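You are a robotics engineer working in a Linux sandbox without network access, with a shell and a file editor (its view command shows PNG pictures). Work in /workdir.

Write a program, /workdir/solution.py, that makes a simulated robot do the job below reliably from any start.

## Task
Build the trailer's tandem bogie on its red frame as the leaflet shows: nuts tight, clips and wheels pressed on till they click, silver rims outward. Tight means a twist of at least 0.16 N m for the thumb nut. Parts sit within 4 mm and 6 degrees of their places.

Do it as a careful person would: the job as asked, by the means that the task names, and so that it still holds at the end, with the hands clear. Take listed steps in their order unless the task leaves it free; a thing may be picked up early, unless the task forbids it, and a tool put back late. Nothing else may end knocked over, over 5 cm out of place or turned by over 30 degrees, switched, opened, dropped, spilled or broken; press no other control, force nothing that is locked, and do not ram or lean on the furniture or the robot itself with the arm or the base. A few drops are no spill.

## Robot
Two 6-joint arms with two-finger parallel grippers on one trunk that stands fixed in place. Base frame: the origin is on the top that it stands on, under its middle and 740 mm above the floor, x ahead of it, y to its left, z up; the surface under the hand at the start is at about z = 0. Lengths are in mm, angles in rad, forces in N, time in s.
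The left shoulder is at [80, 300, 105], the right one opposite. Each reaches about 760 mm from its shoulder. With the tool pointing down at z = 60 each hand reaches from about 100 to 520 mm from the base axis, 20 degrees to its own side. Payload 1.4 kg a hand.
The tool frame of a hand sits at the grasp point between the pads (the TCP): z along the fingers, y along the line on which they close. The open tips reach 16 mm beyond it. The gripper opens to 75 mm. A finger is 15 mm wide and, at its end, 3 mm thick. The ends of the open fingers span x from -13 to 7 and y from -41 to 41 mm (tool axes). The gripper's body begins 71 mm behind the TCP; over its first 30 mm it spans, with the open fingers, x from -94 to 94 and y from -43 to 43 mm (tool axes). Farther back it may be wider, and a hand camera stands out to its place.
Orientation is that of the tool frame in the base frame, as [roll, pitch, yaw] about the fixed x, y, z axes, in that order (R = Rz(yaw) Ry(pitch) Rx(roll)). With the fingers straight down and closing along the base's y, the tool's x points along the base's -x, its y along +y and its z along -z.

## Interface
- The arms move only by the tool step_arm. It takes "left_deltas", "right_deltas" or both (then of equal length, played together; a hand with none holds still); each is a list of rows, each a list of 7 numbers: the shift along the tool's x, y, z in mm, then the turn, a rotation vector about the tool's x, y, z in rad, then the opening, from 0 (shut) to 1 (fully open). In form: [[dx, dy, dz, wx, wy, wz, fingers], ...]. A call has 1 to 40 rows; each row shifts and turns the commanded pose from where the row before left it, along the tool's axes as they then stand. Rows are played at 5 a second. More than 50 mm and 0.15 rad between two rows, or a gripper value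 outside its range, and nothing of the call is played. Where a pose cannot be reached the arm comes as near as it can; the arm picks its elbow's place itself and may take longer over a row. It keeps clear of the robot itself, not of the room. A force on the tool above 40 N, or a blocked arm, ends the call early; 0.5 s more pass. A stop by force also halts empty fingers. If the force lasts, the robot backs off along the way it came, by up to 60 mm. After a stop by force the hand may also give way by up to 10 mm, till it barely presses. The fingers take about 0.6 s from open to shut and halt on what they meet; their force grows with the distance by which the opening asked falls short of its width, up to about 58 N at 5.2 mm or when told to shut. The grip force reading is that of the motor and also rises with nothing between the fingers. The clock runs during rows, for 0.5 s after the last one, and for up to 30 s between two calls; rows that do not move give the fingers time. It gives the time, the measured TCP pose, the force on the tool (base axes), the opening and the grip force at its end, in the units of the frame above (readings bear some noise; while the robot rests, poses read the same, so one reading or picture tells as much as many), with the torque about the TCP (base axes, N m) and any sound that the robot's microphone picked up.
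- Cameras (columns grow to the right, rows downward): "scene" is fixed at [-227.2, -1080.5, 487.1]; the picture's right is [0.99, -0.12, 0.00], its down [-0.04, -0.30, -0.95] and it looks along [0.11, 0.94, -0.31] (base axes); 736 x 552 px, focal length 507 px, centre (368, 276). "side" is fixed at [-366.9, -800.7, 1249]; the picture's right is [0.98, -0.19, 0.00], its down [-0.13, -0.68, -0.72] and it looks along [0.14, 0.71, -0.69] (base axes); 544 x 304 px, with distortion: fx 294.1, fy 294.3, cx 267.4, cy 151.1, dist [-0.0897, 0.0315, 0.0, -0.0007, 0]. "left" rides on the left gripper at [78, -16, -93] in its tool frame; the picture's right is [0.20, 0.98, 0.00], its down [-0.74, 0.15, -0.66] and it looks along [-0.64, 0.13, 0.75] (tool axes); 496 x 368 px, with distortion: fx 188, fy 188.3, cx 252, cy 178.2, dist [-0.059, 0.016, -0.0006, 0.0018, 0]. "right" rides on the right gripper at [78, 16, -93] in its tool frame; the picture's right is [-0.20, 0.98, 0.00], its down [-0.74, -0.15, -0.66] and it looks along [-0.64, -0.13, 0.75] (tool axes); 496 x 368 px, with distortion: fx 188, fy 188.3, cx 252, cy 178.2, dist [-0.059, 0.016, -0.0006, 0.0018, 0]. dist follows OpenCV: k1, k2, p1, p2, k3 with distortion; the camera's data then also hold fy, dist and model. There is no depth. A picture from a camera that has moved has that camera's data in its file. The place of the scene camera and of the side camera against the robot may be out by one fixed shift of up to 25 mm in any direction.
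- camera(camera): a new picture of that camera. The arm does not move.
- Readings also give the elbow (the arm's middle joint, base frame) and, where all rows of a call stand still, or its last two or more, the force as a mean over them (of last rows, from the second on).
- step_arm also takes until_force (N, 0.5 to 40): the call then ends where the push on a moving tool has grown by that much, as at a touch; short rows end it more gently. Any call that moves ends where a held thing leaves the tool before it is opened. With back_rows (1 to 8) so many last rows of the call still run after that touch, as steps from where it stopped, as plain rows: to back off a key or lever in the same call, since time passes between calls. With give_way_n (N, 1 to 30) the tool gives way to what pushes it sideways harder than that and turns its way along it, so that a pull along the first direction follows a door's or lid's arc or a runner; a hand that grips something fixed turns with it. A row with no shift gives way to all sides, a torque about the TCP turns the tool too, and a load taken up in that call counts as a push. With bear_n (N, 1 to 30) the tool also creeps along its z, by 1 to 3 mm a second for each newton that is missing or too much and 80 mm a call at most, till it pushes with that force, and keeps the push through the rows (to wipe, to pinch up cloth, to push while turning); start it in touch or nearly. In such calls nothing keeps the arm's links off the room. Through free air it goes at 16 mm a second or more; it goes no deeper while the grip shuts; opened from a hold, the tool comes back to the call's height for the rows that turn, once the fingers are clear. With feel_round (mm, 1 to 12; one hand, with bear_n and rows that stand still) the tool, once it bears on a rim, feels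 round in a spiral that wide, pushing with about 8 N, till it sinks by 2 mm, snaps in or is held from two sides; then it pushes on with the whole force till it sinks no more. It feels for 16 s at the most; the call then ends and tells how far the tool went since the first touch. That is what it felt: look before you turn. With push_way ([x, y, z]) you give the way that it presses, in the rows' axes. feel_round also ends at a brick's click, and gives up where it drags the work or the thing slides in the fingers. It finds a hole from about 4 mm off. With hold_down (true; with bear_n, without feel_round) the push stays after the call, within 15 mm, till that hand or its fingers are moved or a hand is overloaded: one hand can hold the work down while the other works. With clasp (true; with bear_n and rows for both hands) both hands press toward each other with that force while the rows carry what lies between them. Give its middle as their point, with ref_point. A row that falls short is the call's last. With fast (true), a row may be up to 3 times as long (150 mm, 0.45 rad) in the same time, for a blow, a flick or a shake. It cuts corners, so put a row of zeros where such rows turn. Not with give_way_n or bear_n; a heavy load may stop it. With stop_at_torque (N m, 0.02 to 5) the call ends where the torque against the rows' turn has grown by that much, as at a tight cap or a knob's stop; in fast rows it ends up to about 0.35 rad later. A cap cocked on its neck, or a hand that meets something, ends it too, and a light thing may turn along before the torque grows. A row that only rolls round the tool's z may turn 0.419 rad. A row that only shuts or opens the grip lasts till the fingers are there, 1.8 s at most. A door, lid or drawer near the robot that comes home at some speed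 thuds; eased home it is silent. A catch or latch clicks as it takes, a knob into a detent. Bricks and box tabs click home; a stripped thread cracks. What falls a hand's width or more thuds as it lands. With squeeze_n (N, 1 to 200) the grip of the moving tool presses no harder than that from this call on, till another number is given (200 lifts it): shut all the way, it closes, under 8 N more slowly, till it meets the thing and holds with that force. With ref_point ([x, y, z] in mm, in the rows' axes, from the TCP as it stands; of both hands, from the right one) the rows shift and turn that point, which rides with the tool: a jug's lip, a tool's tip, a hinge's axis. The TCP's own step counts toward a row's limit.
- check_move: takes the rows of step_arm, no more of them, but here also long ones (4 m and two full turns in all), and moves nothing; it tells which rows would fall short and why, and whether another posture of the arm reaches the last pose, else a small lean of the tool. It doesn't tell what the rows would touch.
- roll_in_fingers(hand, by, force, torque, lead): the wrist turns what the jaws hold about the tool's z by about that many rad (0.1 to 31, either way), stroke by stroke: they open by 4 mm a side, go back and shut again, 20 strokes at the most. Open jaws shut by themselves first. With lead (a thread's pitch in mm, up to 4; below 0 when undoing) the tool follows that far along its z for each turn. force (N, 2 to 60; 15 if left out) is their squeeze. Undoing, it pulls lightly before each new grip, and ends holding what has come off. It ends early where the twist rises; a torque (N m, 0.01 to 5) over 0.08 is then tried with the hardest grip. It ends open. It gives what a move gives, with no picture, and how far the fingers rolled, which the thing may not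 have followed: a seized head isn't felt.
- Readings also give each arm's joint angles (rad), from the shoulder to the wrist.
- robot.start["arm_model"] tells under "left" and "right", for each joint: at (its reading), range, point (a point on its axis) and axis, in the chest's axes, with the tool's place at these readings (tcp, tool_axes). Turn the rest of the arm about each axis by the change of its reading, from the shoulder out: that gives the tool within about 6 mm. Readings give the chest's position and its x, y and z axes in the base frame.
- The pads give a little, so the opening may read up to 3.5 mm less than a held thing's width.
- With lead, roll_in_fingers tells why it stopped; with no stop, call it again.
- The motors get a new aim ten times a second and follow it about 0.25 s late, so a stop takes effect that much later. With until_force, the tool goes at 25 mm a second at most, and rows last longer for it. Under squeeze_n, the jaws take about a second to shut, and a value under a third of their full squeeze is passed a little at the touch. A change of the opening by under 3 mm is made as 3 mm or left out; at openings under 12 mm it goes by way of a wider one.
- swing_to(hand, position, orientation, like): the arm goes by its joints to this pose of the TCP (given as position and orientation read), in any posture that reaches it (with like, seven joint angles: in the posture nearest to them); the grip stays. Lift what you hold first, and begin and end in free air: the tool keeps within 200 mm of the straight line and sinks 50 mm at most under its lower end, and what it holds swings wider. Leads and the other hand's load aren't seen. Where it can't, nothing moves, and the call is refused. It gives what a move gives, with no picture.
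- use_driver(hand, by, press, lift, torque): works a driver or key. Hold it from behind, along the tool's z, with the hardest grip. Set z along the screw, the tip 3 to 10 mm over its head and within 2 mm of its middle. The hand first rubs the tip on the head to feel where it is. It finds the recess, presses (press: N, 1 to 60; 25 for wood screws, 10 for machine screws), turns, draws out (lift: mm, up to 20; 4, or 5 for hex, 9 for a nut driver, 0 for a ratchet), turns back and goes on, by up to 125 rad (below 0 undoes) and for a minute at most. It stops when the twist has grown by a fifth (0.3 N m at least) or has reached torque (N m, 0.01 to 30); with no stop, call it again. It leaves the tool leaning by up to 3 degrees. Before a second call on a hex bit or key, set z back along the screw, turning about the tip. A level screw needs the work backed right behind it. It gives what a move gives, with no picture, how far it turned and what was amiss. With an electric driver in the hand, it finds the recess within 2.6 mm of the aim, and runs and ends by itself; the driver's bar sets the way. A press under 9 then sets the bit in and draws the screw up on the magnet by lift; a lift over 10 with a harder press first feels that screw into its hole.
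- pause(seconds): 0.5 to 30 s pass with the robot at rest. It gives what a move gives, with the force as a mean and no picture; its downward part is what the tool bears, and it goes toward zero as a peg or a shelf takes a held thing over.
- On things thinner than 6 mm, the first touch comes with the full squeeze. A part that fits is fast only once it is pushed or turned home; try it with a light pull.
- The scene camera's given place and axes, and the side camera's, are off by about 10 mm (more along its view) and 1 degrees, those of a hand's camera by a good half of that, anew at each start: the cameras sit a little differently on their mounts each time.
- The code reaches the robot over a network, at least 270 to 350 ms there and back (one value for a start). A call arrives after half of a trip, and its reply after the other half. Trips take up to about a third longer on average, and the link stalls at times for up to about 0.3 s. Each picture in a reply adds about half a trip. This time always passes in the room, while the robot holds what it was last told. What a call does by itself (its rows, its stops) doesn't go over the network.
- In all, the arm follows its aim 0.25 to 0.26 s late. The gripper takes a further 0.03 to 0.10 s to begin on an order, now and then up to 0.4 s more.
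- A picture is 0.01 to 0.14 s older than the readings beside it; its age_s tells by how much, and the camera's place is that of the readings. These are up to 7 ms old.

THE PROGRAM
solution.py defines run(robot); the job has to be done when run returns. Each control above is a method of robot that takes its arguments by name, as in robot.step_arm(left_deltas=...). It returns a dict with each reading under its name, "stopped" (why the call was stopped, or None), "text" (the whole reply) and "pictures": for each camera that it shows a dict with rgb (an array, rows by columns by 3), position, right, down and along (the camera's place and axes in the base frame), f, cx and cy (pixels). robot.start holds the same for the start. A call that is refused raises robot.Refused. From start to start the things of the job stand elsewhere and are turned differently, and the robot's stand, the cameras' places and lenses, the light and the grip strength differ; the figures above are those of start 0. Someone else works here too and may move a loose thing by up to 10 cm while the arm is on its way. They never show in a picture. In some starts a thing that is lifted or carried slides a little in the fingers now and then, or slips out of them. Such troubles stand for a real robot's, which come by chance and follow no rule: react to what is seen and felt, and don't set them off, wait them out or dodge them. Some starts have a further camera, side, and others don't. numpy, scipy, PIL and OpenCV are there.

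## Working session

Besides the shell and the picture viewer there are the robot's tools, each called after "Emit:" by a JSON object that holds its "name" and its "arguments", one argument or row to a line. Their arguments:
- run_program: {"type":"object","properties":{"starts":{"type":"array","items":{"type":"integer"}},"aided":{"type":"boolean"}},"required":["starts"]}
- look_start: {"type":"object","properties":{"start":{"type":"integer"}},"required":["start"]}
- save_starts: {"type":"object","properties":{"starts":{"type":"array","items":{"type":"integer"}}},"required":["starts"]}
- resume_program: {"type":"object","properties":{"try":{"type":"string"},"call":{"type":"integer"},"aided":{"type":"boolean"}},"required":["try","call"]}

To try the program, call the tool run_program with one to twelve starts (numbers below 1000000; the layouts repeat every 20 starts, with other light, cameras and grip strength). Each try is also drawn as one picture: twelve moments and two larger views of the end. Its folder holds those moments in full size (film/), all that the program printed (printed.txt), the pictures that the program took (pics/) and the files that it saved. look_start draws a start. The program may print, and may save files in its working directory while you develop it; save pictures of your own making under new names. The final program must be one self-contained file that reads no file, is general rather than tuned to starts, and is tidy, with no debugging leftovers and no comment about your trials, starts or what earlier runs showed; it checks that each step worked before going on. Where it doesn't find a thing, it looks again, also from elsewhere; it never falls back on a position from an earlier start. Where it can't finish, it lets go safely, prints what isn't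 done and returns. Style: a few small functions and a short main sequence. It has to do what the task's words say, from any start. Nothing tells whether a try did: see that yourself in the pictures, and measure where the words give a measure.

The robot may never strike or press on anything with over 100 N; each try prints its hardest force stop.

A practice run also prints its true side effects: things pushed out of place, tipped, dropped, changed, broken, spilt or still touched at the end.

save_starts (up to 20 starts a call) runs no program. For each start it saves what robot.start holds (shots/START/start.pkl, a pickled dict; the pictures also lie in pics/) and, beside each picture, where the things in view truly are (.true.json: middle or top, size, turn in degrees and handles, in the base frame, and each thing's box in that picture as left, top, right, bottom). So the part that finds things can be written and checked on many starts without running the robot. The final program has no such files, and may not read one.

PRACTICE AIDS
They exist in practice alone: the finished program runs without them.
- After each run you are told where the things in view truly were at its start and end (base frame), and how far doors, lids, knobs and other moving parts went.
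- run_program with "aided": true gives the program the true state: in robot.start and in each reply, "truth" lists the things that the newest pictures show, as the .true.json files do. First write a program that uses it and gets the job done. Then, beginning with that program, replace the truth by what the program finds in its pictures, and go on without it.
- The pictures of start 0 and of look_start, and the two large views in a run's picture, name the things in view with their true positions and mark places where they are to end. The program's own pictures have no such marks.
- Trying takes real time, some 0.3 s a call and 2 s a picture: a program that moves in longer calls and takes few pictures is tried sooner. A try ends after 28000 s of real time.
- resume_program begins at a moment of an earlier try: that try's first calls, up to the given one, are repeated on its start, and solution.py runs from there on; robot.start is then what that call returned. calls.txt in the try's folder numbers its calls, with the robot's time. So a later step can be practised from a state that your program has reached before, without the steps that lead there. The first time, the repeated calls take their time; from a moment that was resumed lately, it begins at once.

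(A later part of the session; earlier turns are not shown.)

```bash
cd /workdir/src; cat h_bench.py i_planning.py
```

```text
# ---------------------------------------------------------------- what is known of the table

SURVEY = np.array([[20, -20, 110, 80, -5, -10], [45, 25, 65, 75, 0, -80], [45, -15, 115, 80, 30, -110],
                   [-20, -30, 120, 65, 0, -80], [-35, -5, 95, 80, 0, -85], [-25, 5, 90, 75, -10, 65],
                   [-40, -15, 85, 80, -45, 90], [-45, 5, 105, 80, -55, 100], [-15, 15, 90, 70, -45, 90],
                   [25, 0, 110, 55, -35, 100], [35, 20, 75, 75, -10, 100]]) * DEG
PARK = np.array([-70, -20, 112, 80, 0, 0]) * DEG


def mirrored(arm, q):
    """The right arm's joint angles as they are for this arm."""
    return q * [-arm.sign, 1, 1, 1, -arm.sign, -arm.sign]


def survey(arm):
    """Pictures of the arm's half of the table, the first three with open fingers."""
    views = []
    for k, q in enumerate(SURVEY):
        arm.fingers = WIDEST * (1 if k < 3 else .5 if k < 4 else 0)
        with suppress(Trouble):
            arm.follow([mirrored(arm, q)])
        views.append(arm.look())
    arm.follow(mirrored(arm, np.array([SURVEY[0], PARK])))
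    return views


class Bench:
    """The arms, the frame, the parts and the heights of everything else."""

    def __init__(self, robot):
        self.arms = Arm(robot, "left"), Arm(robot, "right")
        self.arms[1].follow(mirrored(self.arms[1], np.array([SURVEY[0], PARK])))
        self.take_in(survey(self.arms[0]) + survey(self.arms[1]))

    def take_in(self, views):
        self.frame = calibrate(self.arms, views)
        self.parts, self.shunned, self.mistaken = [], [], []
        self.busy = self.last_seen = None
        self.step, self.frame_sought = 0, -2
        for pair in find_parts(PAIR, views, self.things(), 2):
            self.parts += [Part(WHEEL, pair.pose @ shift(z * Z), pair.quality + .1) for z in CRADLED]
            log("pair", show(pair.pose), round(pair.quality, 2))  #D
        for kind in 2 * (WHEEL, AXLE, SPRING, CLIP, NUT, WASHER):
            self.search(kind, views)
        self.terrain = carve(views)
        self.forget(self.things())
        open_up(self.terrain)
        cradles = [(CRADLE, lying(*wheel.pose[:2, 3], heading(wheel.pose[:, 2]))) for wheel in self.loose(WHEEL)]
        self.terrain = np.maximum(self.terrain, stamp(cradles))
        for part in self.parts:  #D
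            log("found", part.kind.name, show(part.pose), round(part.quality, 2), round(part.silver, 2))  #D

    def forget(self, things):
        """Takes known things and their shadows out of the terrain."""
        for shape, T in things:
            shadow = widened(stamp([(shape, T)]), 20 if shape is WHEEL.shape else 14 if shape is FRAME else 7)
            self.terrain[(shadow > 0) & np.isin(self.terrain, LEVELS)] = 0

    def things(self, *but):
        carried = [arm.part for arm in self.arms] + list(but)
        return [(FRAME, self.frame)] + [(part.kind.shape, part.pose) for part in self.parts if part not in carried]

    def room(self, *but):
        return Room(self.terrain, self.things(*but))

    def near(self, point, but=None):
        """The known things that may hide something near a point."""
        return [(shape, T) for shape, T in self.things(but) if length(place(T) - point) < shape.radius + 90]

    def bogie(self):
        """The frame with the parts that are known to sit on it."""
        return Assembly([(FRAME, SAME)] + [(p.kind.shape, p.kind.seats[p.seat]) for p in self.parts if p.checked])

    def unfinished(self):
        return [kind for kind in KINDS if sum(p.kind is kind and p.checked for p in self.parts) < len(kind.seats)]

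    def loose(self, kind):
        return [part for part in self.parts if part.kind is kind and part.seat is None]

    def free_seats(self, kind):
        return [k for k in range(len(kind.seats)) if not any(p.kind is kind and p.seat == k for p in self.parts)]

    def search(self, kind, views):
        """Adds as many of the missing parts of a kind as the views show; surer ones oust doubtful ones."""
        doubtful = [part for part in self.parts if part.quality < .5]
        wanted = len(kind.seats) - sum(part.kind is kind and part not in doubtful for part in self.parts)
        found = find_parts(kind, views, self.things(*doubtful) + self.mistaken, wanted) if wanted else []
        kept = distinct(found + doubtful, [], 0)
        spare = [part for part in kept if part.kind is kind][wanted:]
        self.parts = [part for part in self.parts if part not in doubtful] + [part for part in kept if part not in spare]
        for part in self.loose(WHEEL):
            if not part.silver:
                turn_silver_up(part, views, self.near(place(part.pose), part))

    def use(self, arm):
        """Parks the other arm."""
        if self.busy not in (None, arm):
            room = self.room()
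            self.busy.rise(room)
            self.busy.follow(self.busy.route(room, mirrored(self.busy, PARK)))
        self.busy = arm

    def move_frame(self, T):
        self.frame = T
        for part in self.parts:
            if part.seat is not None:
                part.pose = T @ part.kind.seats[part.seat]
# ---------------------------------------------------------------- choosing grips

DOWN = turn(Y, np.pi)
RELAY, HOPELESS = 12, 60
Grip = namedtuple("Grip", "width mounts slant")
STROKE_STEP = 7.5 * DEG
TOPPLES = {-2: 3, -1: .7, 0: 0, 1: .7, 2: 3}


def hand_costs(bench, arm, room, tools, widths, play):
    """What it costs to grip or let go at a row of tool poses, and the poses, raised where the fingers need it."""
    cost, tools = arm.strain(tools), tools.copy()
    for other, T in bench.shunned:
        alike = (length(place(tools) - place(T)) < 25) & ((tools[:, :3, :3] * T[:3, :3]).sum((1, 2)) > 2.93)
        cost += 8 * (alike & (other is arm))
    k = np.isfinite(cost)
    lift, crowding = room.crowding(tools[k], np.broadcast_to(widths, cost.shape)[k])
    cost[k] += np.where(lift <= play, crowding + lift / 3, np.inf)
    tools[k, 2, 3] += lift
    return cost, tools


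def grip_costs(bench, arm, room, kind, poses, grips, widths, usable, play):
    """For each pose of a part and each grip: the cost and the tool pose of the best way that its symmetry allows."""
    tools = poses[:, None, None, None] @ kind.symmetries[:, None, None] @ grips
    cost = np.full(tools.shape[:-2], np.inf)
    k = usable & (tools[..., 2, 2] < -.35) & (abs(tools[..., 2, 1]) < .72)
    cost[k], tools[k] = hand_costs(bench, arm, room, tools[k], np.broadcast_to(widths[:, None], k.shape)[k], play)
    cost += 25 * tools[..., 2, 1] ** 2
    best = cost.argmin(1)[:, None]
    return np.take_along_axis(cost, best, 1)[:, 0], np.take_along_axis(tools, best[..., None, None], 1)[:, 0]


def seat_costs(bench, arm, room, kind, seats, grips, widths, usable):
    """The same for mounting a part, which has to come to its seat from the right side."""
    poses = bench.frame @ kind.seats[seats]
    cost, tools = grip_costs(bench, arm, room, kind, poses, grips, widths, usable, kind.play[1] - 2)
    for k, pose in enumerate(poses):
        away = shift(entry(kind, pose))
        cost[k] += arm.strain(away @ tools[k], 10) * (1 if kind is CLIP else .5)
        cost[k] += (2 - above(room.near, apply(away @ pose, kind.shape.skin(400)[0])).min()).clip(0) * 2
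    return cost, tools


def entry(kind, seat):
    """From a seat to where a part begins its way onto it."""
    return kind.entry * (seat[:3, 2] if kind is WHEEL else Z)


def free_spots(taken, radius):
    """Bare places on the table, well apart, the roomiest and most central first."""
    gaps = cv2.distanceTransform((taken == 0).astype(np.uint8), cv2.DIST_L2, 5)
    points = box(np.arange(130, 480, 10), np.arange(-360, 361, 10), [0])
    gap = gaps[tuple((points[:, :2] - MAP_CORNER).astype(int).T)]
    order = np.argsort(length(points - 270 * X) / 2 - gap.clip(0, radius + 30) * 3)
    spots = []
    for point in points[order][gap[order] > 25]:
        if len(spots) < 10 and all(length(point - other) > 65 for other in spots):
            spots.append(point)
    return spots


class Plan:
    """What each grip on a part of some kind still costs on its way to each free seat, if need be by way of the table."""

    def __init__(self, bench, kind):
        self.bench, self.kind, self.seats = bench, kind, bench.free_seats(kind)
        self.stops = np.zeros((0, 4, 4))
        room, mounting = bench.room(*bench.loose(kind)), kind.usable & (np.arange(len(kind.grips)) < 2)[:, None]
        self.onward = np.stack([seat_costs(bench, arm, room, kind, self.seats, kind.grips, kind.widths, mounting)[0]
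                                for arm in bench.arms], 1)

    def pick_costs(self, arm, room, poses):
        kind = self.kind
        return grip_costs(self.bench, arm, room, kind, poses, kind.grips, kind.widths, kind.usable, kind.play[0])

    def add_stops(self):
        """Allows for setting the part down, and gripping it anew."""
        kind, room, stops, risks = self.kind, self.bench.room(), [], []
        seats = self.bench.frame @ kind.seats[self.seats]
        taken = np.maximum(room.wide, widened(stamp([(kind.shape, shift(entry(kind, T)) @ T) for T in seats]), 25))
        for spot, (k, rest) in itertools.product(free_spots(taken, kind.shape.radius), enumerate(kind.rests)):
            flat = kind.round and abs(rest[2, 2]) > .9
            poses = lying(*spot[:2], np.arange(0, 360, 360 if flat else 20) * DEG) @ levelled(kind, rest)
            poses = poses[(above(taken, apply(poses, kind.shape.skin(400)[0]) * [1, 1, 0]) == 0).all(1)]
            stops.append(poses)
            risks += [RELAY + (0 if k == 0 else 20 if kind.round else 4)] * len(poses)
        if risks:
            picks = np.stack([np.concatenate([self.pick_costs(arm, room, poses)[0] for poses in stops if len(poses)])
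                              for arm in self.bench.arms], 1)
            drops = np.min([np.roll(picks, k, -1) + cost for k, cost in self.topples().items()], 0)
            for _ in range(3):
                self.values = (picks + self.onward[:, None]).min((2, 3, 4)) + risks
                self.onward = np.minimum(self.onward, (drops + self.values[..., None, None, None]).min(1))
            self.stops = np.concatenate(stops)

    def topples(self):
        """By how many steps of approach a part may be let go aslant, and at what cost."""
        return {0: 0} if self.kind in (WHEEL, AXLE) else TOPPLES


def choose_pick(bench, kind):
    """The part, arm, tool pose and grip of the best next pick."""
    plan, parts = Plan(bench, kind), bench.loose(kind)
    picks = [[plan.pick_costs(arm, bench.room(part), part.pose[None]) for arm in bench.arms] for part in parts]
    costs = np.array([[cost[0] + (arm is not bench.busy) * .3 for (cost, _), arm in zip(row, bench.arms)] for row in picks])
    entries = np.array([place(T) + entry(kind, T) for T in bench.frame @ kind.seats[plan.seats]])
    near = np.array([length(entries - place(part.pose)) < 2.6 * kind.shape.radius for part in parts])
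    blocked = 6 * (near.sum(0) - near)
    for widen in (plan.add_stops, None):
        totals = (costs[:, None] + plan.onward).clip(0, HOPELESS)
        best = totals.min((2, 3, 4))
        p, s = min(zip(*linear_sum_assignment(best)), key=lambda pair: best[pair] + blocked[pair])
        if best[p, s] < RELAY + 5 or not widen:
            break
        widen()
    log("choose", kind.name, best.round(1).tolist(), "stops", len(plan.stops))  #D
    parts[p].bound = plan.seats[s]
    if best[p, s] == HOPELESS:
        return parts[p], *choose_slanted_pick(bench, parts[p])
    a, g, k = np.unravel_index(totals[p, s].argmin(), totals.shape[2:])
    return parts[p], bench.arms[a], picks[p][a][1][0, g, k], Grip(kind.widths[g], g < 2, 0)


def choose_slanted_pick(bench, part):
    """For a part that offers no proper grip, one aslant that will do to lay it down elsewhere."""
    kind, room, options = part.kind, bench.room(part), []
    for arm, slant in itertools.product(bench.arms, np.array([-45, -30, -15, 15, 30, 45]) * DEG):
        grips = kind.grips @ shift(PAD) @ turn(X, slant) @ shift(-PAD)
        cost, tools = grip_costs(bench, arm, room, kind, part.pose[None], grips, kind.widths + 5, kind.usable, 5)
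        k = np.unravel_index(cost.argmin(), cost.shape)
        options.append((cost[k] + 5 * abs(slant) + k[1] // 2 * 2, arm, tools[k], Grip(kind.widths[k[1]] + 5, False, slant)))
    cost, *best = min(options, key=lambda option: option[0])
    log("slanted", round(cost, 1), best[2])  #D
    if cost > 60:
        raise Trouble(f"no grip on the {kind.name}")
    return best


def choose_drop(bench, arm):
    """Where the held part goes: its seat and the tool pose there, or None and a tool pose over the table."""
    part, grip, width = arm.part, inv(arm.held), np.array([arm.grasp.width])
    kind, room = part.kind, bench.room()
    direct, tool = seat_costs(bench, arm, room, kind, [part.bound], grip[None, None], width, arm.grasp.mounts)
    if direct.item() < RELAY + 5:
        return part.bound, tool[0, 0, 0]
    plan = Plan(bench, kind)
    plan.add_stops()
    if len(plan.stops):
        steps, extra = np.array(list(plan.topples().items())).T
        grips = grip @ shift(PAD) @ turn(Y, steps * 2 * np.pi / APPROACHES) @ shift(-PAD)
        cost, tools = grip_costs(bench, arm, room, kind, plan.stops, grips[None], width, True, 8)
        cost = cost[:, 0] + extra + plan.values[plan.seats.index(part.bound), :, None].clip(0, HOPELESS)
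        n, k = np.unravel_index(cost.argmin(), cost.shape)
        log("drop", round(direct.item(), 1), round(cost[n, k], 1), show(plan.stops[n]), steps[k])  #D
        if cost[n, k] < direct.item():
            return None, tools[n, 0, k]
    if np.isinf(direct.item()):
        raise Trouble(f"no place for the {kind.name}")
    return part.bound, tool[0, 0, 0]


def viewpoint(bench, arm, point, radius, wanted, earlier):
    """A tool pose from which the camera sees a point well: from about a wanted side, and not as before."""
    room = bench.room()
    yaw, tilt, gap = box(np.arange(0, 360, 15) * DEG, np.arange(-30, 46, 15) * DEG, (0, 25, 60)).T
    tools = shift(point) @ turn(Z, yaw) @ DOWN @ turn(Y, tilt) @ shift(-np.outer(gap + 45 + .6 * radius, Z) - 10 * X)
    cost, tools = hand_costs(bench, arm, room, shift(-12 * Z) @ tools, WIDEST - CLEARANCE, 0)
    tools = shift(12 * Z) @ tools
    sights = unit(place(tools @ arm.mount) - point)
    rays = point + sights[:, None] * np.arange(radius + 10, 150, 5)[:, None]
    cost = cost + gap / 25 - 8 * sights @ wanted + 5 * (above(room.known, rays) < 0).any(1)
    for view in earlier:
        cost += 8 * ramp(sights @ unit(place(view.pose) - point), .7, 1)
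    if np.isinf(cost.min()):
        raise Trouble("no view of it")
    return tools[cost.argmin()]


def choose_stroke(bench, nut):
    """The arm and the tool poses for the longest easy clockwise stroke on a nut."""
    room, options = bench.room(nut), []
    for arm, tilt in itertools.product(bench.arms, np.arange(-40, 41, 10) * DEG):
        tools = shift(place(nut.pose)) @ turn(Z, -np.arange(96) * STROKE_STEP) @ DOWN @ turn(Y, tilt) @ shift(-PAD)
        cost, _ = hand_costs(bench, arm, room, tools, NUT.widths[0], 0)
        good = (cost[1:] < 6.5) & (cost[:-1] < 6.5) & (abs(np.diff(arm.joints(tools), axis=0)).max(1) < .5)
        for first in range(48):
            steps = min(np.argmin(np.r_[good[first:], False]), 28)
            merit = np.log(steps + 1e-3) * 3 - cost[first:first + steps + 1].mean() - 4 * abs(tilt) - .3 * (arm is not bench.busy)
            options.append((merit, steps, arm, tools[first:first + steps + 1]))
    _, steps, arm, tools = max(options, key=lambda option: option[0])
    log("stroke", arm.side, steps, round(_, 1), show(tools[0]))  #D
    if steps < 3:
        raise Trouble("no room to turn the nut")
    return arm, tools


def cheapest(bench, room, tools, width, extra):
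    """The best arm and tool pose of several, the pose given from the frame."""
    costs = np.array([hand_costs(bench, arm, room, tools, width, 0)[0] + extra + (arm is not bench.busy) for arm in bench.arms])
    a, k = np.unravel_index(costs.argmin(), costs.shape)
    log("cheapest", bench.arms[a].side, round(costs.min(), 1), show(tools[k]))  #D
    if np.isinf(costs.min()):
        raise Trouble("no room for the hand")
    return bench.arms[a], inv(bench.frame) @ tools[k]


def choose_press(bench, clip):
    """The arm and tool pose that have the shut fingertips over a clip, and the soft wrist right above them."""
    yaw, tilt = box(np.arange(0, 360, 15) * DEG, np.arange(-29, -4, 4) * DEG).T
    tools = shift(place(clip.pose) + 12 * Z) @ turn(Z, yaw) @ DOWN @ turn(Y, tilt) @ shift(-TIP)
    return cheapest(bench, bench.room(clip), tools, 0, 25 * abs(tilt + 13 * DEG))


def choose_pinch(bench, wheel):
    """The arm and tool pose that have one finger outside a wheel and the other behind the spring, beside the axle."""
    flip, tilt, aside = box((0, np.pi), np.arange(-50, 51, 5) * DEG, (13.2, 15, 17)).T
    middle = wheel.pose @ shift(-15.5 * Z) @ turn(X, np.pi / 2) @ turn(Z, flip)
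    tools = middle @ turn(Y, tilt) @ shift(-np.outer(aside, X) - 9 * Z)
    return cheapest(bench, bench.room(), tools, WIDEST - CLEARANCE, aside / 2 + 3 * abs(tilt))


def choose_site(bench):
    """A pose of the frame near its own that leaves the wheels a free way on to the axles; None if its own does."""
    moves = box(np.arange(-44, 45, 4), np.arange(-44, 45, 4), np.arange(-10, 11, 5) * DEG)
    moves = moves[(abs(length(moves[:, :2]) - 30) < 15) | ~moves.any(1)]
    sites = nudge(bench.frame, moves @ np.eye(6)[[0, 1, 5]]).astype(np.float32)
    ways = [shift(k * entry(WHEEL, T)) @ T for T in WHEEL.seats for k in (0, .5, 1)]
    wheels = apply(sites, np.concatenate([apply(T, WHEEL.shape.skin(400)[0]) for T in ways]))
    plate = apply(sites, box(np.linspace(-55, 55, 23), np.linspace(-125, 125, 51), [0]))
    others = np.maximum(bench.terrain, stamp(bench.things()[1:]))
    cost = length(moves[:, :2]) / 50 + 4 * abs(moves[:, 2]) + 3.2 * moves.any(1)
    for margin, toll in (0, 4), (4, 2), (9, 1):
        cost += toll * ramp(-above(widened(bench.terrain, margin), wheels).min(1), -2, 4)
        cost += toll * ramp((above(widened(others, margin), plate) < 0).sum(1), 0, 4)
    log("site", round(cost[~moves.any(1)][0], 1), round(cost.min(), 1), moves[cost.argmin()] / [1, 1, DEG])  #D
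    return sites[cost.argmin()].astype(float) if moves[cost.argmin()].any() else None


def choose_hold(bench, site):
    """The arm and tool pose that grip the frame's middle cross member, and can take it to a site."""
    flip, tilt, aside = box((0, np.pi), np.arange(-45, 21, 5) * DEG, np.arange(-12, 13, 4)).T
    grips = turn(Z, flip) @ DOWN @ shift(np.outer(aside, X) - 18 * Z) @ turn(Y, tilt) @ shift(-PAD)
    extra = np.min([arm.strain(site @ grips) for arm in bench.arms], 0) + abs(aside) / 8
    return cheapest(bench, bench.room(), bench.frame @ grips, 14, extra)
```

```bash
cd /workdir/src; cat j_steps.py
```

```text
# ---------------------------------------------------------------- looking, picking, mounting

def look_round(bench, arm, point, radius, sides):
    """Pictures of a place from about these sides."""
    bench.use(arm)
    views = []
    for side in sides:
        tool = viewpoint(bench, arm, point, radius, unit(Z + side), views)
        with shunning(bench, arm, tool):
            arm.travel(bench.room(), tool, None if arm.part else WIDEST)
        views.append(arm.look())
    return views


@contextmanager
def shunning(bench, arm, tool):
    """Keeps the arm away, from now on, from a pose at which a step goes wrong."""
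    try:
        yield
    except Trouble:
        bench.shunned.append((arm, tool))
        raise


def nearest_arm(bench, point):
    return min(bench.arms, key=lambda arm: length(place(arm.base) - point))


def lose(bench, part):
    """Gives up what was known of a part's place."""
    bench.parts.remove(part)
    bench.last_seen = place(part.pose) * [1, 1, 0]
    for arm in bench.arms:
        arm.part = None if arm.part is part else arm.part
    raise Trouble(f"the {part.kind.name} isn't where it was")


def search(bench, kind):
    """Looks for a missing part: round where it was last seen, or else over the whole table."""
    point, bench.last_seen = bench.last_seen, None
    if point is not None:
        views = look_round(bench, nearest_arm(bench, point), point, 140, (.5 * Y, -.5 * Y, -.5 * X, .5 * X))
    else:
        views = []
        for arm in bench.arms:
            bench.use(arm)
            for q in mirrored(arm, SURVEY + RNG.uniform(-4, 4, SURVEY.shape) * [1, 0, 0, 0, 0, 1] * DEG):
                with suppress(Trouble):
                    arm.travel(bench.room(), arm.tool(q), 0)
                views.append(arm.look())
    bench.search(kind, views)
    bench.forget([(kind.shape, part.pose) for part in bench.loose(kind)])
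    log("searched", kind.name, [(show(part.pose), round(part.quality, 2)) for part in bench.loose(kind)])  #D
    if point is None and not bench.loose(kind):
        bench.mistaken = []


def inspect(bench, arm, part):
    """Takes a part's pose from close by."""
    kind, point = part.kind, place(part.pose)
    side = unit(part.pose[:3, :3] @ kind.across * [1, 1, 0] + .01 * Y) * (1.3 if kind is WHEEL else .8)
    views, screens = look_round(bench, arm, point, kind.shape.radius, (side, -side)), bench.near(point, part)
    found = polish(examine(kind, point, views, screens, 6 + kind.shape.radius / 8, [part.pose]), views, screens)
    log("inspect", kind.name, arm.side, show(found.pose), round(found.quality, 2), place(found.pose) - point)  #D
    if not distinct([found], bench.things(part), .42):
        bench.mistaken.append((WASHER.shape, part.pose))
        lose(bench, part)
    part.pose = found.pose @ FLIP if kind is WHEEL and found.pose[:3, 2] @ part.pose[:3, 2] < 0 else found.pose
    if kind is WHEEL:
        turn_silver_up(part, views, screens)
        if part.silver < .4:
            turn_silver_up(part, look_round(bench, arm, point, 90, (3 * side, -3 * side)), screens)
    part.quality = 1
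    part.seen_by.append(arm)


def presence(shape, T, view, screens, doubt):
    """Fits a pose in one picture; returns it with how well edges and paints agree."""
    T, share, _ = refine([(shape, view)], T, doubt, reaches=(4, 3, 2, 2), screens=screens)
    return T, share ** .6 * max(likeness(shape, T[None], [view])[0], 0) ** .4


def pick(bench, arm, part, tool, grasp):
    """Grips a loose part."""
    kind, grip, screens = part.kind, inv(part.pose) @ tool, bench.near(place(part.pose), part)
    hover = shift(max(apply(part.pose, kind.shape.corners)[:, 2].max() + 28 - tool[2, 3], 25) * Z) @ tool
    arm.travel(bench.room(), hover, grasp.width + CLEARANCE)
    arm.settle(hover, 2)
    for view in views_of(place(part.pose), [arm.look()], screens, 1):
        doubt = doubts((1.5, 1.5, .6), (.5, .5, .1 if kind.round and abs(part.pose[2, 2]) > .9 else 2))
        T, quality = presence(kind.shape, part.pose, view, screens, doubt)
        log("hover", kind.name, round(quality, 2), difference(T, part.pose)[:3], difference(T, part.pose)[3:] / DEG, show(tool))  #D
        if quality < .3:
            raise Trouble(f"the {kind.name} has moved")
        part.pose, tool = T, T @ grip
    left = arm.creep(tool, -Z, 7)
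    if left > kind.play[0]:
        raise Trouble("the fingers met something")
    arm.settle(shift(max(left, 0) * Z) @ tool, 1.2, 3)
    planned = inv(grip @ shift(PAD) @ turn(X, -grasp.slant) @ shift(-PAD))
    held = nudge(planned, difference(inv(arm.pose) @ part.pose, inv(grip)) * [1, 0, 1, 0, 1, 0])
    arm.grip(0)
    log("gripped", round(left, 1), arm.opening, difference(held, planned)[:3])  #D
    if not grasp.width - (9 if grasp.slant else 4) < arm.opening < grasp.width + 1.5:
        if kind is AXLE and grasp.width < arm.opening < 15:
            part.pose, part.seen_by = part.pose @ turn(Z, 30 * DEG), [arm]
        arm.grip(grasp.width + CLEARANCE)
        raise Trouble(f"the grip on the {kind.name} is wrong")
    arm.part, arm.held, arm.grasp = part, held, grasp


def fetch(bench, kind):
    """Picks up the next part of a kind; returns the arm that holds it."""
    if not bench.loose(kind):
        search(bench, kind)
    while bench.loose(kind):
        part, arm, tool, grasp = choose_pick(bench, kind)
        if arm in part.seen_by:
            bench.use(arm)
            part.seen_by = []
            with shunning(bench, arm, tool):
                pick(bench, arm, part, tool, grasp)
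            return arm
        inspect(bench, arm, part)
    raise Trouble(f"no {kind.name} is to be seen")


def seek_frame(bench, arm):
    """Takes the frame's pose anew, from several sides."""
    views = look_round(bench, arm, place(bench.frame), 170, (.5 * Y, -.5 * Y, -.5 * X))
    bogie, rough = bench.bogie(), find_frame(views)
    starts = [bench.frame, rough if rough[:3, 0] @ bench.frame[:3, 0] > 0 else rough @ turn(Z, np.pi)]
    starts += [climb(bogie, T, views, doubts((8, 8, 2), (2, 2, 4))) for T in starts]
    fits = [refine([(bogie, view) for view in views], T, doubts((9, 9, .5), (.2, .2, 4)), lying(*T[:2, 3], heading(T[:, 0])),
                   (7, 5, 4, 3, 2, 2), load_of(arm)) for T in starts]
    T, share, _ = max(fits, key=lambda fit: fit[1])
    log("sought", [round(fit[1], 2) for fit in fits], difference(T, bench.frame)[:3], difference(T, bench.frame)[3:] / DEG)  #D
    if share > .35:
        bench.frame_sought = bench.step
        bench.move_frame(T)


def load_of(arm):
    return [(arm.part.kind.shape, arm.pose @ arm.held)] if arm.part else []


def locate_frame(bench, arm, view):
    """The frame's pose as this picture has it; where that is in doubt, the frame is sought anew."""
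    sightings, doubt = [(bench.bogie(), view)], doubts((3, 3, 1.2), (.3, .3, 1.5))
    screens = load_of(arm) + [(p.kind.shape, p.pose) for p in bench.parts if not p.checked and p is not arm.part
                              and length(place(p.pose) - place(bench.frame)) < 230]
    T, share, _ = refine(sightings, bench.frame, doubt, None, (6, 4, 3, 2), screens)
    if share < .62:
        starts = [T, *nudge(bench.frame, box((-6, 0, 6), (-6, 0, 6)) @ np.eye(6)[:2])]
        T, share = best_fit(sightings, starts, doubt, bench.frame, screens, .006)
    move = difference(T, bench.frame) * [1, 1, 0, 0, 0, 1]
    log("frame", round(share, 2), difference(T, bench.frame)[:3], difference(T, bench.frame)[3:] / DEG)  #D
    if share < .43 + .17 * ramp(length(move / doubts(1, .5)), 4, 8) and bench.step > bench.frame_sought + 1:
        seek_frame(bench, arm)
        raise Trouble("the frame may have moved")
    bench.move_frame(nudge(bench.frame, move * .7 * ramp(share, .5, .65)))
    return T if share > .4 else bench.frame


def reach_in(bench, arm, grip, opening, play=4):
    """Lowers the hand to a tool pose that is given from the frame; returns the frame's pose as the hand sees it."""
    bench.use(arm)
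    over = shift(max(88 - grip[2, 3], 24) * Z)
    with shunning(bench, arm, bench.frame @ grip):
        arm.travel(bench.room(), over @ bench.frame @ grip, opening)
        frame = locate_frame(bench, arm, arm.look())
        arm.settle(over @ frame @ grip)
        if arm.creep(frame @ grip, -Z, 5) > play:
            raise Trouble("the fingers met something")
    return frame


def make_room(bench):
    """Drags the bare frame a little way, if the wheels would have no room where it stands."""
    site = choose_site(bench)
    if site is not None:
        arm, grip = choose_hold(bench, site)
        reach_in(bench, arm, grip, 28)
        arm.grip(0)
        grip = inv(bench.frame) @ arm.pose
        left = arm.creep(site @ grip, unit(place(site @ grip) - place(arm.pose)), 8)
        arm.relax()
        T = arm.pose @ inv(grip)
        log("dragged", round(left, 1), arm.opening, arm.force, difference(T, site)[:3], difference(T, site)[3:] / DEG)  #D
        bench.move_frame(lying(*T[:2, 3], heading(T[:, 0])))
        arm.grip(28)
        seek_frame(bench, arm)


def measure_load(arm, view):
    """Takes from a picture how the part sits in the fingers."""
    shape, own, near = arm.part.kind.shape, copy(view), np.arange(-6, 7, 3)
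    own.pose = arm.mount
    starts = [climb(shape, arm.held, [own], doubts((3, .2, 2), (.1, 7, .1))), *shift(box(near, [0], near)) @ arm.held]
    toll = .012 if shape is WHEEL.shape else .02
    T, share = best_fit([(shape, own)], starts, doubts((3, .3, 3), (.5, 3, .5)), arm.held, toll=toll)
    log("load", round(share, 2), difference(T, arm.held)[:3], difference(T, arm.held)[3:] / DEG, arm.opening)  #D
    arm.held = T


def check_load(bench, arm):
    """Notices when the part has left the fingers."""
    if arm.part and arm.opening < 4:
        arm.part.pose = arm.pose @ arm.held
        lose(bench, arm.part)


def let_go(bench, arm):
    part, arm.part = arm.part, None
    arm.relax()
    part.pose = arm.pose @ arm.held
    arm.grip(arm.grasp.width + CLEARANCE)
    return part


def set_down(bench, arm, tool):
    """Lays the held part on the table, to be gripped anew."""
    kind, hover = arm.part.kind, shift(25 * Z) @ tool
    arm.travel(bench.room(), hover)
    check_load(bench, arm)
    measure_load(arm, arm.look())
    arm.settle(hover, 2)
    lowest = min(bottom(kind.shape, tool @ arm.held), apply(tool, finger_points(arm.grasp.width + CLEARANCE))[:, 2].min())
    arm.creep(shift(-(lowest + 1) * Z) @ tool, -Z, 4)
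    part = let_go(bench, arm)
    arm.rise(bench.room())
    part.pose = levelled(kind, part.pose)


def line_up(bench, arm, goal, away):
    """Holds the part off its goal on the frame, by pictures of both; returns the tool pose for the goal."""
    tool = bench.frame @ goal @ inv(arm.held)
    for _ in range(3):
        arm.settle(shift(away) @ tool, 1.5)
        check_load(bench, arm)
        view = arm.look()
        measure_load(arm, view)
        tool, before = locate_frame(bench, arm, view) @ goal @ inv(arm.held), tool
        if length(place(tool) - place(before)) < 4:
            break
    return tool


def lead_in(bench, arm, seat, tool):
    """Brings the held part on to its seat as far as it goes without force, feeling for the way if need be."""
    kind, goal = arm.part.kind, inv(bench.frame) @ tool @ arm.held
    raised = length(place(goal) - place(kind.seats[seat]))
    out, reach = unit(entry(kind, bench.frame @ goal)), kind.entry - raised
    arm.travel(bench.room(), shift(out * reach) @ tool)
    for offsets in (0, 2.2, -2.2), (0, 4.4, -4.4, 2j, -2j), (0, 3 + 2j, 3 - 2j, -3 + 2j, -3 - 2j, 6.6, -6.6):
        tool, back = line_up(bench, arm, goal, out * reach), reach
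        across = unit(np.cross(place(tool @ arm.held) - place(tool @ arm.mount), out))
        for offset in offsets:
            aimed = shift(offset.real * np.cross(out, across) + offset.imag * across) @ tool
            arm.settle(shift(out * back) @ aimed)
            left = arm.creep(aimed, -out, 3)
            log("led in", kind.name, seat, offset, round(left + raised, 1), difference(arm.pose, aimed)[:3], arm.force, show(tool))  #D
            if left + raised < kind.play[1]:
                return
            arm.relax()
            back = min(left + 6, reach)
            caught = arm.creep(shift(out * back) @ aimed, out, 3) > 3
            if caught:
                log("caught")  #D
                return
        arm.creep(shift(out * reach) @ tool, out, 6)
    arm.grasp = arm.grasp._replace(mounts=False)
    raise Trouble(f"the {kind.name} doesn't go on")


def deliver(bench, arm):
    """Takes the held part to its seat, or to a stop on the way."""
    seat, tool = choose_drop(bench, arm)
    with shunning(bench, arm, tool):
        if seat is None:
            return set_down(bench, arm, tool)
        arm.sounds = ""
        lead_in(bench, arm, seat, tool)
    part = let_go(bench, arm)
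    part.seat, part.tries, part.fast = seat, 0, "snap" in arm.sounds
    bench.move_frame(bench.frame)


# ---------------------------------------------------------------- fastening and checking

def meets_twist(arm, path, torque):
    """Turns the hand along a path; returns whether a twist of that much stopped it."""
    try:
        arm.follow(path, stop_at_torque=torque)
    except Trouble as trouble:
        if "torque" not in str(trouble):
            raise
        return True
    return False


def screw(bench, nut):
    """Turns a nut down its stud, stroke by stroke, and at last slowly with a hard grip; returns whether it is tight."""
    arm, tools = choose_stroke(bench, nut)
    grips, down, wide = inv(bench.frame) @ shift(2 * Z) @ tools, False, NUT.widths[0] + CLEARANCE
    for stroke in range(8 * 48 // len(tools) + 2):
        if stroke % 4 == 0:
            tools = reach_in(bench, arm, grips[0], wide) @ grips
        path = arm.solved(tools)
        arm.settle(tools[0], 1.2, 3)
        arm.grip(0, 200 if down else 20)
        if arm.opening < 18:
            arm.grip(wide)
            return False
        slowly = np.linspace(path[:-1], path[1:], 4, axis=1)[:6, 1:].reshape(-1, 6)
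        opening, start = arm.opening, arm.pose  #D
        stopped = meets_twist(arm, slowly, .3) if down else meets_twist(arm, path[1:], .15)
        log("stroke", down, stopped, round(length(untwist(inv(start) @ arm.pose)[3:]) / DEG), opening, arm.opening, arm.torque, arm.force, difference(arm.pose @ shift(PAD), start @ shift(PAD))[:3])  #D
        arm.relax()
        arm.grip(wide)
        if down and stopped:
            return True
        down = stopped
        arm.follow(path[length(path - arm.q).argmin()::-1])
    return False


def press(bench, clip):
    """Presses a clip home with the shut fingertips, harder and harder; returns whether it clicked."""
    arm, grip = choose_press(bench, clip)
    arm.sounds = ""
    tool = reach_in(bench, arm, shift(-5 * Z) @ grip, 0, 10) @ shift(-5 * Z) @ grip
    for force in (22, 28, 33, 37):
        if "snap" not in arm.sounds:
            log("press", force, difference(arm.pose @ shift(TIP), tool @ shift(TIP))[:3], arm.force)  #D
            with suppress(Trouble):
                arm.press(-force * Z, TIP)
    log("pressed", difference(arm.pose @ shift(TIP), tool @ shift(TIP))[:3], arm.sounds)  #D
    return "snap" in arm.sounds


def pinch(bench, wheel):
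    """Presses a wheel home between the fingers, against the spring; returns whether it clicked."""
    arm, grip = choose_pinch(bench, wheel)
    arm.sounds = ""
    reach_in(bench, arm, grip, WIDEST)
    for squeeze in (25, 25, 35, 35, 45, 45, 200, 200):
        if "snap" not in arm.sounds:
            arm.grip(0, squeeze)
            log("pinched", squeeze, arm.opening, arm.sounds)  #D
    arm.grip(WIDEST)
    return "snap" in arm.sounds


FASTENINGS = {NUT: screw, CLIP: press, WHEEL: pinch}


def check_seated(bench, part, slack):
    """Looks whether a part sits within some slack of its seat, in doubt from two more sides; if not, it is loose."""
    arm, kind, point = bench.busy, part.kind, place(part.pose)
    arm.rise(bench.room())
    for side in (None, .7 * bench.frame[:3, 0], -.7 * bench.frame[:3, 0]):
        view = arm.look() if side is None else look_round(bench, arm, point, kind.shape.radius, [side])[0]
        seat = locate_frame(bench, arm, view) @ kind.seats[part.seat]
        for expected in shift(np.outer(np.arange(0, slack + 1, 3), unit(entry(kind, seat)))) @ seat:
            T, quality = presence(kind.shape, expected, view, bench.near(point, part), doubts(1.5, 1.5))
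            log("SEATED", kind.name, part.seat, round(quality, 2), difference(T, seat)[:3], difference(T, seat)[3:] / DEG)  #D
            if quality > .36 and length(difference(T, expected) / doubts((5, 5, 3.5), 6)) < 1:
                return
    if not part.fast:
        part.seat = None
        raise Trouble(f"the {kind.name} isn't on its seat")


def secure(bench, part):
    """Fastens a part that has been put on, if its kind needs that, and checks it."""
    fasten = FASTENINGS.get(part.kind)
    if fasten and not part.fast and part.tries < 3:
        if part.tries:
            check_seated(bench, part, 6)
        part.fast, part.tries = fasten(bench, part), part.tries + 1
        if not part.fast:
            raise Trouble(f"the {part.kind.name} isn't fast")
    check_seated(bench, part, 0)
    part.checked = True


# ---------------------------------------------------------------- the job

def advance(bench, kind):
    """Takes the next step with the parts of a kind."""
    for part in bench.parts:
        if part.seat is not None and not part.checked:
            return secure(bench, part)
    deliver(bench, bench.busy if bench.busy and bench.busy.part else fetch(bench, kind))


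def attempt(bench, step, *arguments):
    """Takes a step, and brings the arm clear if it goes wrong; returns whether it worked."""
    bench.step += 1
    checkpoint(bench, (bench.unfinished() or [WHEEL])[0])  #D
    try:
        step(bench, *arguments)
        return True
    except Trouble as trouble:
        log("TROUBLE", trouble)  #D
    if arm := bench.busy:
        with suppress(Trouble):
            arm.relax()
            check_load(bench, arm)
        with suppress(Trouble):
            if not arm.part and arm.fingers < arm.opening - 2:
                arm.grip(arm.opening + CLEARANCE)
            arm.rise(bench.room())
    troubled()  #D
    return False


def withdraw(bench):
    """Lays down what is still held, and parks the arms."""
    arm = bench.busy
    if arm and arm.part:
        arm.grasp = arm.grasp._replace(mounts=False)
        deliver(bench, arm)
    bench.use(None)


def run(robot):
    bench = Bench(robot)
    any(attempt(bench, make_room) for _ in range(3))
    while bench.unfinished() and bench.step < 110:
        attempt(bench, advance, bench.unfinished()[0])
    any(attempt(bench, withdraw) for _ in range(5))
    undone = bench.unfinished() + [part.kind for part in bench.parts if part.kind in FASTENINGS and not part.fast]
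    print("Not done: " + ", ".join(kind.name + "s" for kind in KINDS if kind in undone) if undone else "The bogie is built.")
```

```bash
cd /workdir/dev; ls ../runs | tail -12; ls ../runs/034_start17 | head -8; cat lg.sh; cat runlab.py | head -70; W=170 ./lg.sh 034 17 640 1130 1
```

```text
033_start6
033_start7
034_start0
034_start11
034_start12
034_start14
034_start15
034_start17
034_start2
034_start5
034_start8
034_start9
calls.txt
film
film.png
log.txt
pics
printed.txt
s1013.pkl
s1065.pkl
#!/bin/sh
# lg.sh run start from to [level2]
awk -v a=$3 -v b=$4 -v l=${5:-1} '{n=$1; gsub(/[^0-9]/,"",n); d=gsub(/\./,".",$1); if (n+0>=a && n+0<=b && d<l) print}' /workdir/runs/$1_start$2/log.txt | grep -v " frame 0\.[5678]\|checkpoint\|TEXT head pan, tilt: [^|]*$\|TEXT stops so far[^|]*$\|TEXT head pan, tilt: [^|]*| stops so far[^|]*$" | sed 's/  */ /g; s/\[ /[/g; s/; the commanded pose is now the measured one//' | cut -c1-${W:-190}
from lab import *
import os,re
def pics(run):
    fs=sorted(glob.glob(f'/workdir/runs/{run}/v*.pkl'),key=lambda f:int(re.findall(r'v(\d+)\.pkl',f)[0]))
    return {int(re.findall(r'v(\d+)\.pkl',f)[0]):f for f in fs}
def rawpic(f):
    d=pickle.load(open(f,'rb')); d['pic']['rgb']=cv2.imdecode(d['pic']['rgb'],1); return d
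def view(run,call):
    d=rawpic(pics(run)[call]); a=Mechanism(d['side']); a.adjust(d['errors']); a.mount=d['mount']; a.wood=list(d['wood'])
    v=View(a,d['pic'],d['q'],d['opening']); v.d=d; K={k.name:k for k in KINDS}
    v.things=[] if d['state'] is None else [(FRAME,d['state'][0])]+[(K[n].shape,T) for n,T,_ in d['state'][1]]
    v.load=[(K[d['held'][0]].shape,a.tool(v.q)@d['held'][1])] if d['held'] else []
    return v
def rsurvey(run):
    D=[rawpic(f) for f in list(pics(run).values())[:2*len(SURVEY)]]; arms={s:Mechanism(s) for s in('left','right')}; A=list(arms.values())
    V=[View(arms[d['side']],d['pic'],d['q'],d['opening']) for d in D]; f=f'/workdir/runs/{run}/cal.pkl'
    if not os.path.exists(f):
        F=calibrate(A,V); pickle.dump(([(a.errors,a.mount) for a in A],F),open(f,'wb'))
    cal,F=pickle.load(open(f,'rb'))
    for a,(e,m) in zip(A,cal): a.adjust(e); a.mount=m
    for v in V: v.develop()
    truth=[]
    for d in D:
        for t in d['truth'] or []:
            if not any(t['name']==u['name'] and length(np.array(t['centre'])-u['centre'])<3 for u in truth): truth.append(t)
    return A,V,F,truth
if __name__=='__main__':
    run=[r for r in sorted(os.listdir('/workdir/runs')) if r.startswith(sys.argv[1])][0]; ims=[]; P=pics(run)
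    for a in sys.argv[2:]:
        c=min(P,key=lambda k:abs(k-int(a.split(':')[0]))); v=view(run,c)
        im=draw(v,[] if ':n' in a else v.things+v.load,sc=2 if ':z' in a else 1,roi=(272,204,272,190) if ':z' in a else None,gam=.7)
        cv2.putText(im,str(c),(5,15),0,.5,(0,255,255)); ims.append(im)
    sheet(ims,2 if len(ims)<5 else 3)
[640] led in axle 1 2.2 0.2 [0.2 0. 0.2] [2.5, 2.9, 2.6] (335.4,-46.8,69.8 yaw -88 z [-0.0, -0.0, -1.0])
[644] SEATED axle 1 0.47 [0.6 0.1 0.9] [-0.4 -1.1 -0.1]
[644] choose axle [[0.9]] stops 0
[649] inspect axle right (317.9,-377.1,18.1 yaw -100 z [-0.99, 0.17, -0.0]) 0.71 [-1.2 -0.8 0.7]
[649] choose axle [[0.9]] stops 0
[652] hover axle 0.63 [0.2 -0.4 0.4] [-0.3 0.3 -0. ] (314.8,-376.6,29.8 yaw 170 z [0.34, -0.06, -0.94])
[657] gripped 0.1 9.1 [0.4 0. 0. ]
[662] load 0.59 [0.4 -0. -1.2] [0.2 0.1 0.3] 9.1
[674] led in axle 0 0 0.1 [0.1 -0.3 0.1] [4.3, 3.2, 3.4] (440.5,-45.7,69.2 yaw -88 z [-0.01, 0.35, -0.94])
[678] SEATED axle 0 0.51 [-0. 0.1 0.4] [-0.3 -0.2 0.1]
[678] choose clip [[12.0, 10.1, 7.4, 7.3], [6.2, 4.7, 4.8, 7.3], [22.7, 12.6, 14.7, 10.2], [14.1, 10.7, 7.2, 60.0]] stops 0
[682] inspect clip right (222.4,23.0,6.8 yaw -5 z [-0.0, 0.0, 1.0]) 0.81 [-0.3 -1.1 1.1]
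[682] choose clip [[12.0, 10.1, 7.4, 7.3], [6.2, 4.7, 4.8, 7.3], [22.7, 12.6, 14.7, 10.2], [14.1, 10.7, 7.2, 60.0]] stops 0
[686] hover clip 0.77 [0. -0.1 -0.2] [0. 0. -0.3] (221.3,23.1,19.8 yaw 175 z [0.17, -0.02, -0.98])
[693] gripped -0.6 23.2 [-1.7 0. -0.5]
[698] load 0.68 [1. -0.1 -0.1] [-0. -3.9 -0. ] 23.2
[708] led in clip 0 0 0.9 [-0.9 -0.6 -0.1] [-1.0, -0.5, 0.1] (442.3,-79.3,74.4 yaw -88 z [-0.0, 0.1, -0.99])
[710] cheapest right 0.2 (443.8,-75.4,89.2 yaw -120 z [0.11, 0.19, -0.97])
[727] press 22 [0.7 0.2 3.4] [4.0, 2.7, 3.5]
[728] TEXT heard: snap
[728] pressed [0.4 0.5 2.5] snap
[730] SEATED clip 0 0.86 [0.1 -0. -0. ] [-0.2 -0.4 0.3]
[730] choose clip [[10.1, 7.4, 8.8], [12.6, 14.8, 11.9], [10.7, 7.2, 60.0]] stops 0
[730] route 9 48.0
[732] route 25 37.0
[736] inspect clip left (606.8,310.0,11.1 yaw -19 z [-0.0, 0.0, 1.0]) 0.71 [0.3 0.9 4.7]
[736] choose clip [[9.8, 7.1, 8.5], [12.3, 14.5, 11.6], [10.4, 6.9, 60.0]] stops 0
[739] hover clip 0.35 [0.1 -0.2 0.1] [0.2 -0. -1.1] (601.9,311.7,23.0 yaw 161 z [0.47, -0.16, -0.87])
[748] gripped -1.0 23.2 [0.2 0. -0.2]
[756] load 0.74 [2.7 0. -0.3] [0. -4.1 -0.1] 23.2
[759] load 0.73 [-0.5 0. -2. ] [0. -1.1 -0.1] 23.2
[770] led in clip 2 0 4.1 [0.4 -0.3 0.2] [0.2, -0.1, -0.5] (439.9,-8.7,75.9 yaw 92 z [0.02, -0.42, -0.91])
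[772] cheapest right 3.8 (440.4,-8.0,89.3 yaw -105 z [0.08, 0.28, -0.96])
[773] route 19 21.0
[788] press 22 [0.1 0.6 1.7] [-5.7, -5.9, -3.0]
[789] press 28 [-0.7 0.4 3.4] [-7.7, -6.1, -2.8]
[790] press 33 [-1.9 -0.7 2.7] [4.3, 3.3, 2.1]
[791] press 37 [-2.6 -1.9 0.7] [-3.5, -2.8, -1.6]
[792] TEXT stopped in row 10 (right hand): the arm was blocked (hand on something outside)
[792] pressed [-2.8 -2. -1.1] 
[792] TROUBLE the clip isn't fast
[796] SEATED clip 2 0.55 [0.5 0.4 -0.7] [-0.3 -0.4 -0.1]
[796] cheapest right 3.0 (441.7,-6.5,89.3 yaw -105 z [0.08, 0.28, -0.96])
[810] press 22 [-0. -0.3 -0.1] [1.4, -0.8, 4.2]
[811] press 28 [-0.9 -0.2 -0.5] [-4.0, -2.9, 3.4]
[812] press 33 [-1.3 0.1 -0.4] [-1.5, -1.3, 6.0]
[813] TEXT stopped in row 9 (right hand): the arm was blocked (hand on something outside)
[813] press 37 [-1.4 0.1 -1. ] [0.1, -0.8, 5.8]
[814] TEXT stopped in row 9 (right hand): the arm was blocked (hand on something outside)
[814] pressed [-1.5 -0.2 -1.1] 
[814] TROUBLE the clip isn't fast
[818] SEATED clip 2 0.56 [0.6 0.8 -0.6] [-0.4 0.2 -0.1]
[818] cheapest right 3.0 (441.6,-6.0,89.3 yaw -105 z [0.08, 0.28, -0.96])
[831] press 22 [-0.4 0.2 0.6] [-6.7, -5.9, -2.0]
[832] press 28 [-0.2 0.4 -0.3] [-6.9, -4.7, 1.5]
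[833] press 33 [-0.1 0.5 -0.1] [-2.8, -3.3, 3.5]
[834] TEXT stopped in row 9 (right hand): the arm was blocked (hand on something outside)
[834] press 37 [-0.2 0.6 -0.5] [-0.2, 0.0, 7.5]
[835] TEXT stopped in row 9 (right hand): the arm was blocked (hand on something outside)
[835] pressed [-0.3 0.4 -0.6] 
[835] TROUBLE the clip isn't fast
[839] SEATED clip 2 0.57 [0.3 0.8 -0.6] [-0.4 0.2 0.1]
[839] choose clip [[10.2, 7.7], [12.7, 10.2]] stops 0
[839] route 18 48.0
[841] route 23 44.0
[845] inspect clip left (318.9,304.6,6.5 yaw 93 z [0.0, -0.0, 1.0]) 0.73 [-1.1 1.2 0.6]
[845] choose clip [[9.9, 7.4], [12.4, 9.9]] stops 0
[849] hover clip 0.79 [-0.8 -0.5 0.1] [-0.1 0.1 1.8] (318.8,307.7,19.1 yaw 93 z [0.02, -0.34, -0.94])
[857] gripped 0.2 23.2 [-0.6 0. 1.2]
[862] load 0.7 [2.7 0.2 -3.7] [-0. -1.2 0.1] 23.2
[868] load 0.66 [0.1 0. -0.4] [0. -0.7 0. ] 23.2
[881] led in clip 3 0 1.7 [-0.7 -0.6 0.7] [2.8, -1.3, 4.2] (334.8,-12.4,72.0 yaw 92 z [0.0, -0.32, -0.95])
[883] cheapest left 0.8 (336.4,-15.1,89.2 yaw 120 z [0.11, -0.19, -0.97])
[900] press 22 [-0.3 -0.6 1.8] [2.6, -1.7, 4.9]
[901] press 28 [-0.2 -0.8 2. ] [3.3, -2.5, 1.6]
[902] press 33 [-0.5 -1. 1.7] [-1.8, 2.9, -0.3]
[903] press 37 [-0.9 -1.3 1.7] [-1.1, 2.4, 0.4]
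[904] pressed [-0.7 -1.2 1.8] 
[904] TROUBLE the clip isn't fast
[907] SEATED clip 3 0.44 [0.2 -0.7 -0.3] [0. 0.2 0.2]
[907] cheapest left 0.8 (336.6,-15.6,89.2 yaw 120 z [0.11, -0.19, -0.97])
[919] press 22 [0.5 -0.2 1.5] [-1.1, 0.6, 3.0]
[920] press 28 [0.5 -1.2 2.5] [-3.4, 4.3, -2.2]
[921] press 33 [-1. -2.2 1.8] [0.9, -0.4, 1.8]
[922] press 37 [-1.2 -2.4 1.8] [0.9, -0.7, 0.4]
[923] pressed [-1.2 -2.8 1.8] 
[923] TROUBLE the clip isn't fast
[927] SEATED clip 3 0.42 [0.2 -0.3 -0.3] [-0. 0.2 -0. ]
[927] cheapest left 0.8 (336.7,-15.8,89.2 yaw 120 z [0.11, -0.19, -0.97])
[943] press 22 [0.1 -2.6 1.7] [1.9, -1.7, -0.4]
[944] press 28 [0.3 -2.3 1.7] [0.0, 1.4, 0.4]
[945] press 33 [0.2 -2.4 1.7] [-0.5, 2.5, 1.6]
[946] press 37 [0.4 -2.3 1.9] [3.6, -4.0, 2.1]
[947] pressed [0.1 -2.5 1.9] 
[947] TROUBLE the clip isn't fast
[950] SEATED clip 3 0.42 [0.1 -0.2 -0.3] [0. 0.7 0.2]
[950] choose clip [[12.3]] stops 0
[954] inspect clip left (536.4,80.0,7.2 yaw 0 z [0.0, 0.0, 1.0]) 0.69 [1.2 1. 0.5]
[954] choose clip [[12.2]] stops 0
[958] hover clip 0.51 [-0.3 -1.1 -0.1] [0. -0. 0.5] (533.3,80.0,19.8 yaw -180 z [0.34, 0.0, -0.94])
[971] gripped 1.2 23.2 [2.4 0. 4.3]
[977] load 0.7 [-0.6 0.1 -0.9] [-0. -3.5 0.1] 23.2
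[989] led in clip 1 0 2.0 [-0.9 0.5 2. ] [-4.4, 5.7, -1.2] (337.6,-78.9,77.1 yaw 92 z [0.01, -0.29, -0.96])
[991] cheapest right 1.2 (339.0,-78.3,89.2 yaw -120 z [0.11, 0.19, -0.97])
[992] route 44 21.0
[994] route 16 26.0
[1010] press 22 [-1.4 -1.2 0.9] [-3.1, -3.3, 10.8]
[1011] TEXT heard: snap
[1011] pressed [-2.2 -1.3 0.8] snap
[1013] SEATED clip 1 0.78 [0.2 0.2 -0.2] [-0.4 -0.2 0.4]
[1013] choose wheel [[21.8, 4.9, 1.6, 1.2], [5.0, 4.6, 1.6, 1.2], [0.3, 0.2, 2.1, 0.9], [0.5, 0.2, 60.0, 9.4]] stops 0
[1018] inspect wheel right (229.2,-206.0,44.7 yaw -24 z [-0.37, -0.82, 0.44]) 0.47 [-3.3 -14.4 -4. ]
[1018] shine 0.0 3.87 (229.2,-206.0,44.7 yaw -24 z [-0.37, -0.82, 0.44])
[1018] choose wheel [[21.8, 4.9, 1.6, 1.2], [5.0, 4.6, 1.6, 1.2], [8.0, 7.7, 8.5, 8.5], [60.0, 60.0, 60.0, 60.0]] stops 0
[1019] route 13 48.0
[1021] route 17 43.0
[1025] inspect wheel left (324.9,161.6,42.9 yaw 9 z [0.15, -0.98, -0.1]) 0.62 [1.6 2.3 -3.5]
[1025] shine 0.0 2.83 (324.9,161.6,42.9 yaw 9 z [-0.15, 0.98, 0.1])
[1025] choose wheel [[22.1, 4.6, 1.3, 0.9], [14.1, 5.1, 1.8, 1.2], [8.3, 8.0, 8.8, 8.8], [60.0, 60.0, 60.0, 60.0]] stops 0
[1030] hover wheel 0.44 [-0.9 -0.5 0.3] [-0.5 -0.1 -0.2] (313.9,156.3,77.9 yaw -173 z [0.32, 0.14, -0.94])
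[1038] gripped -1.1 25.8 [0.1 0. 0.6]
[1045] load 0.7 [1.3 -0.4 -4.3] [2.7 -0.7 0.5] 25.8
[1050] load 0.68 [-0.9 -0.1 -1.3] [-0.1 -1.3 0.3] 25.8
[1063] led in wheel 3 0 -0.1 [-1.4 -0.1 -0.5] [-0.7, 3.4, -2.7] (325.0,24.2,87.9 yaw -177 z [0.31, 0.05, -0.95])
[1065] cheapest left 26.9 (344.5,9.8,69.1 yaw -178 z [0.26, 0.01, -0.97])
[1081] TEXT heard: snap
[1081] pinched 25 55.5 snap
[1084] SEATED wheel 3 0.71 [0.5 -0.4 -0.4] [1.6 0.1 0.9]
[1084] choose wheel [[22.1, 4.7, 1.6], [8.3, 8.0, 10.0], [60.0, 60.0, 60.0]] stops 0
[1089] inspect wheel left (318.2,221.8,44.1 yaw 13 z [0.23, -0.97, 0.0]) 0.61 [-1.9 5.2 -2.4]
[1089] shine 0.42 0.8 (318.2,221.8,44.1 yaw 13 z [-0.23, 0.97, -0.0])
[1089] choose wheel [[60.0, 4.7, 1.6], [8.3, 8.0, 10.0], [60.0, 60.0, 60.0]] stops 0
[1093] hover wheel 0.53 [-0. -0.3 0.4] [-0.2 -0. -0.2] (306.8,219.1,79.2 yaw -167 z [0.33, 0.08, -0.94])
[1101] gripped -0.1 25.8 [1.1 0. -0.5]
[1109] load 0.59 [-0.4 0.3 -3.6] [1.6 0.1 -0.3] 25.8
[1126] led in wheel 2 0 0.6 [-0. 0.6 -0.1] [0.9, 1.6, -1.6] (427.9,26.6,89.3 yaw -178 z [0.35, 0.05, -0.94])
[1128] cheapest left 30.2 (450.0,13.3,70.6 yaw -178 z [0.34, 0.01, -0.94])
```

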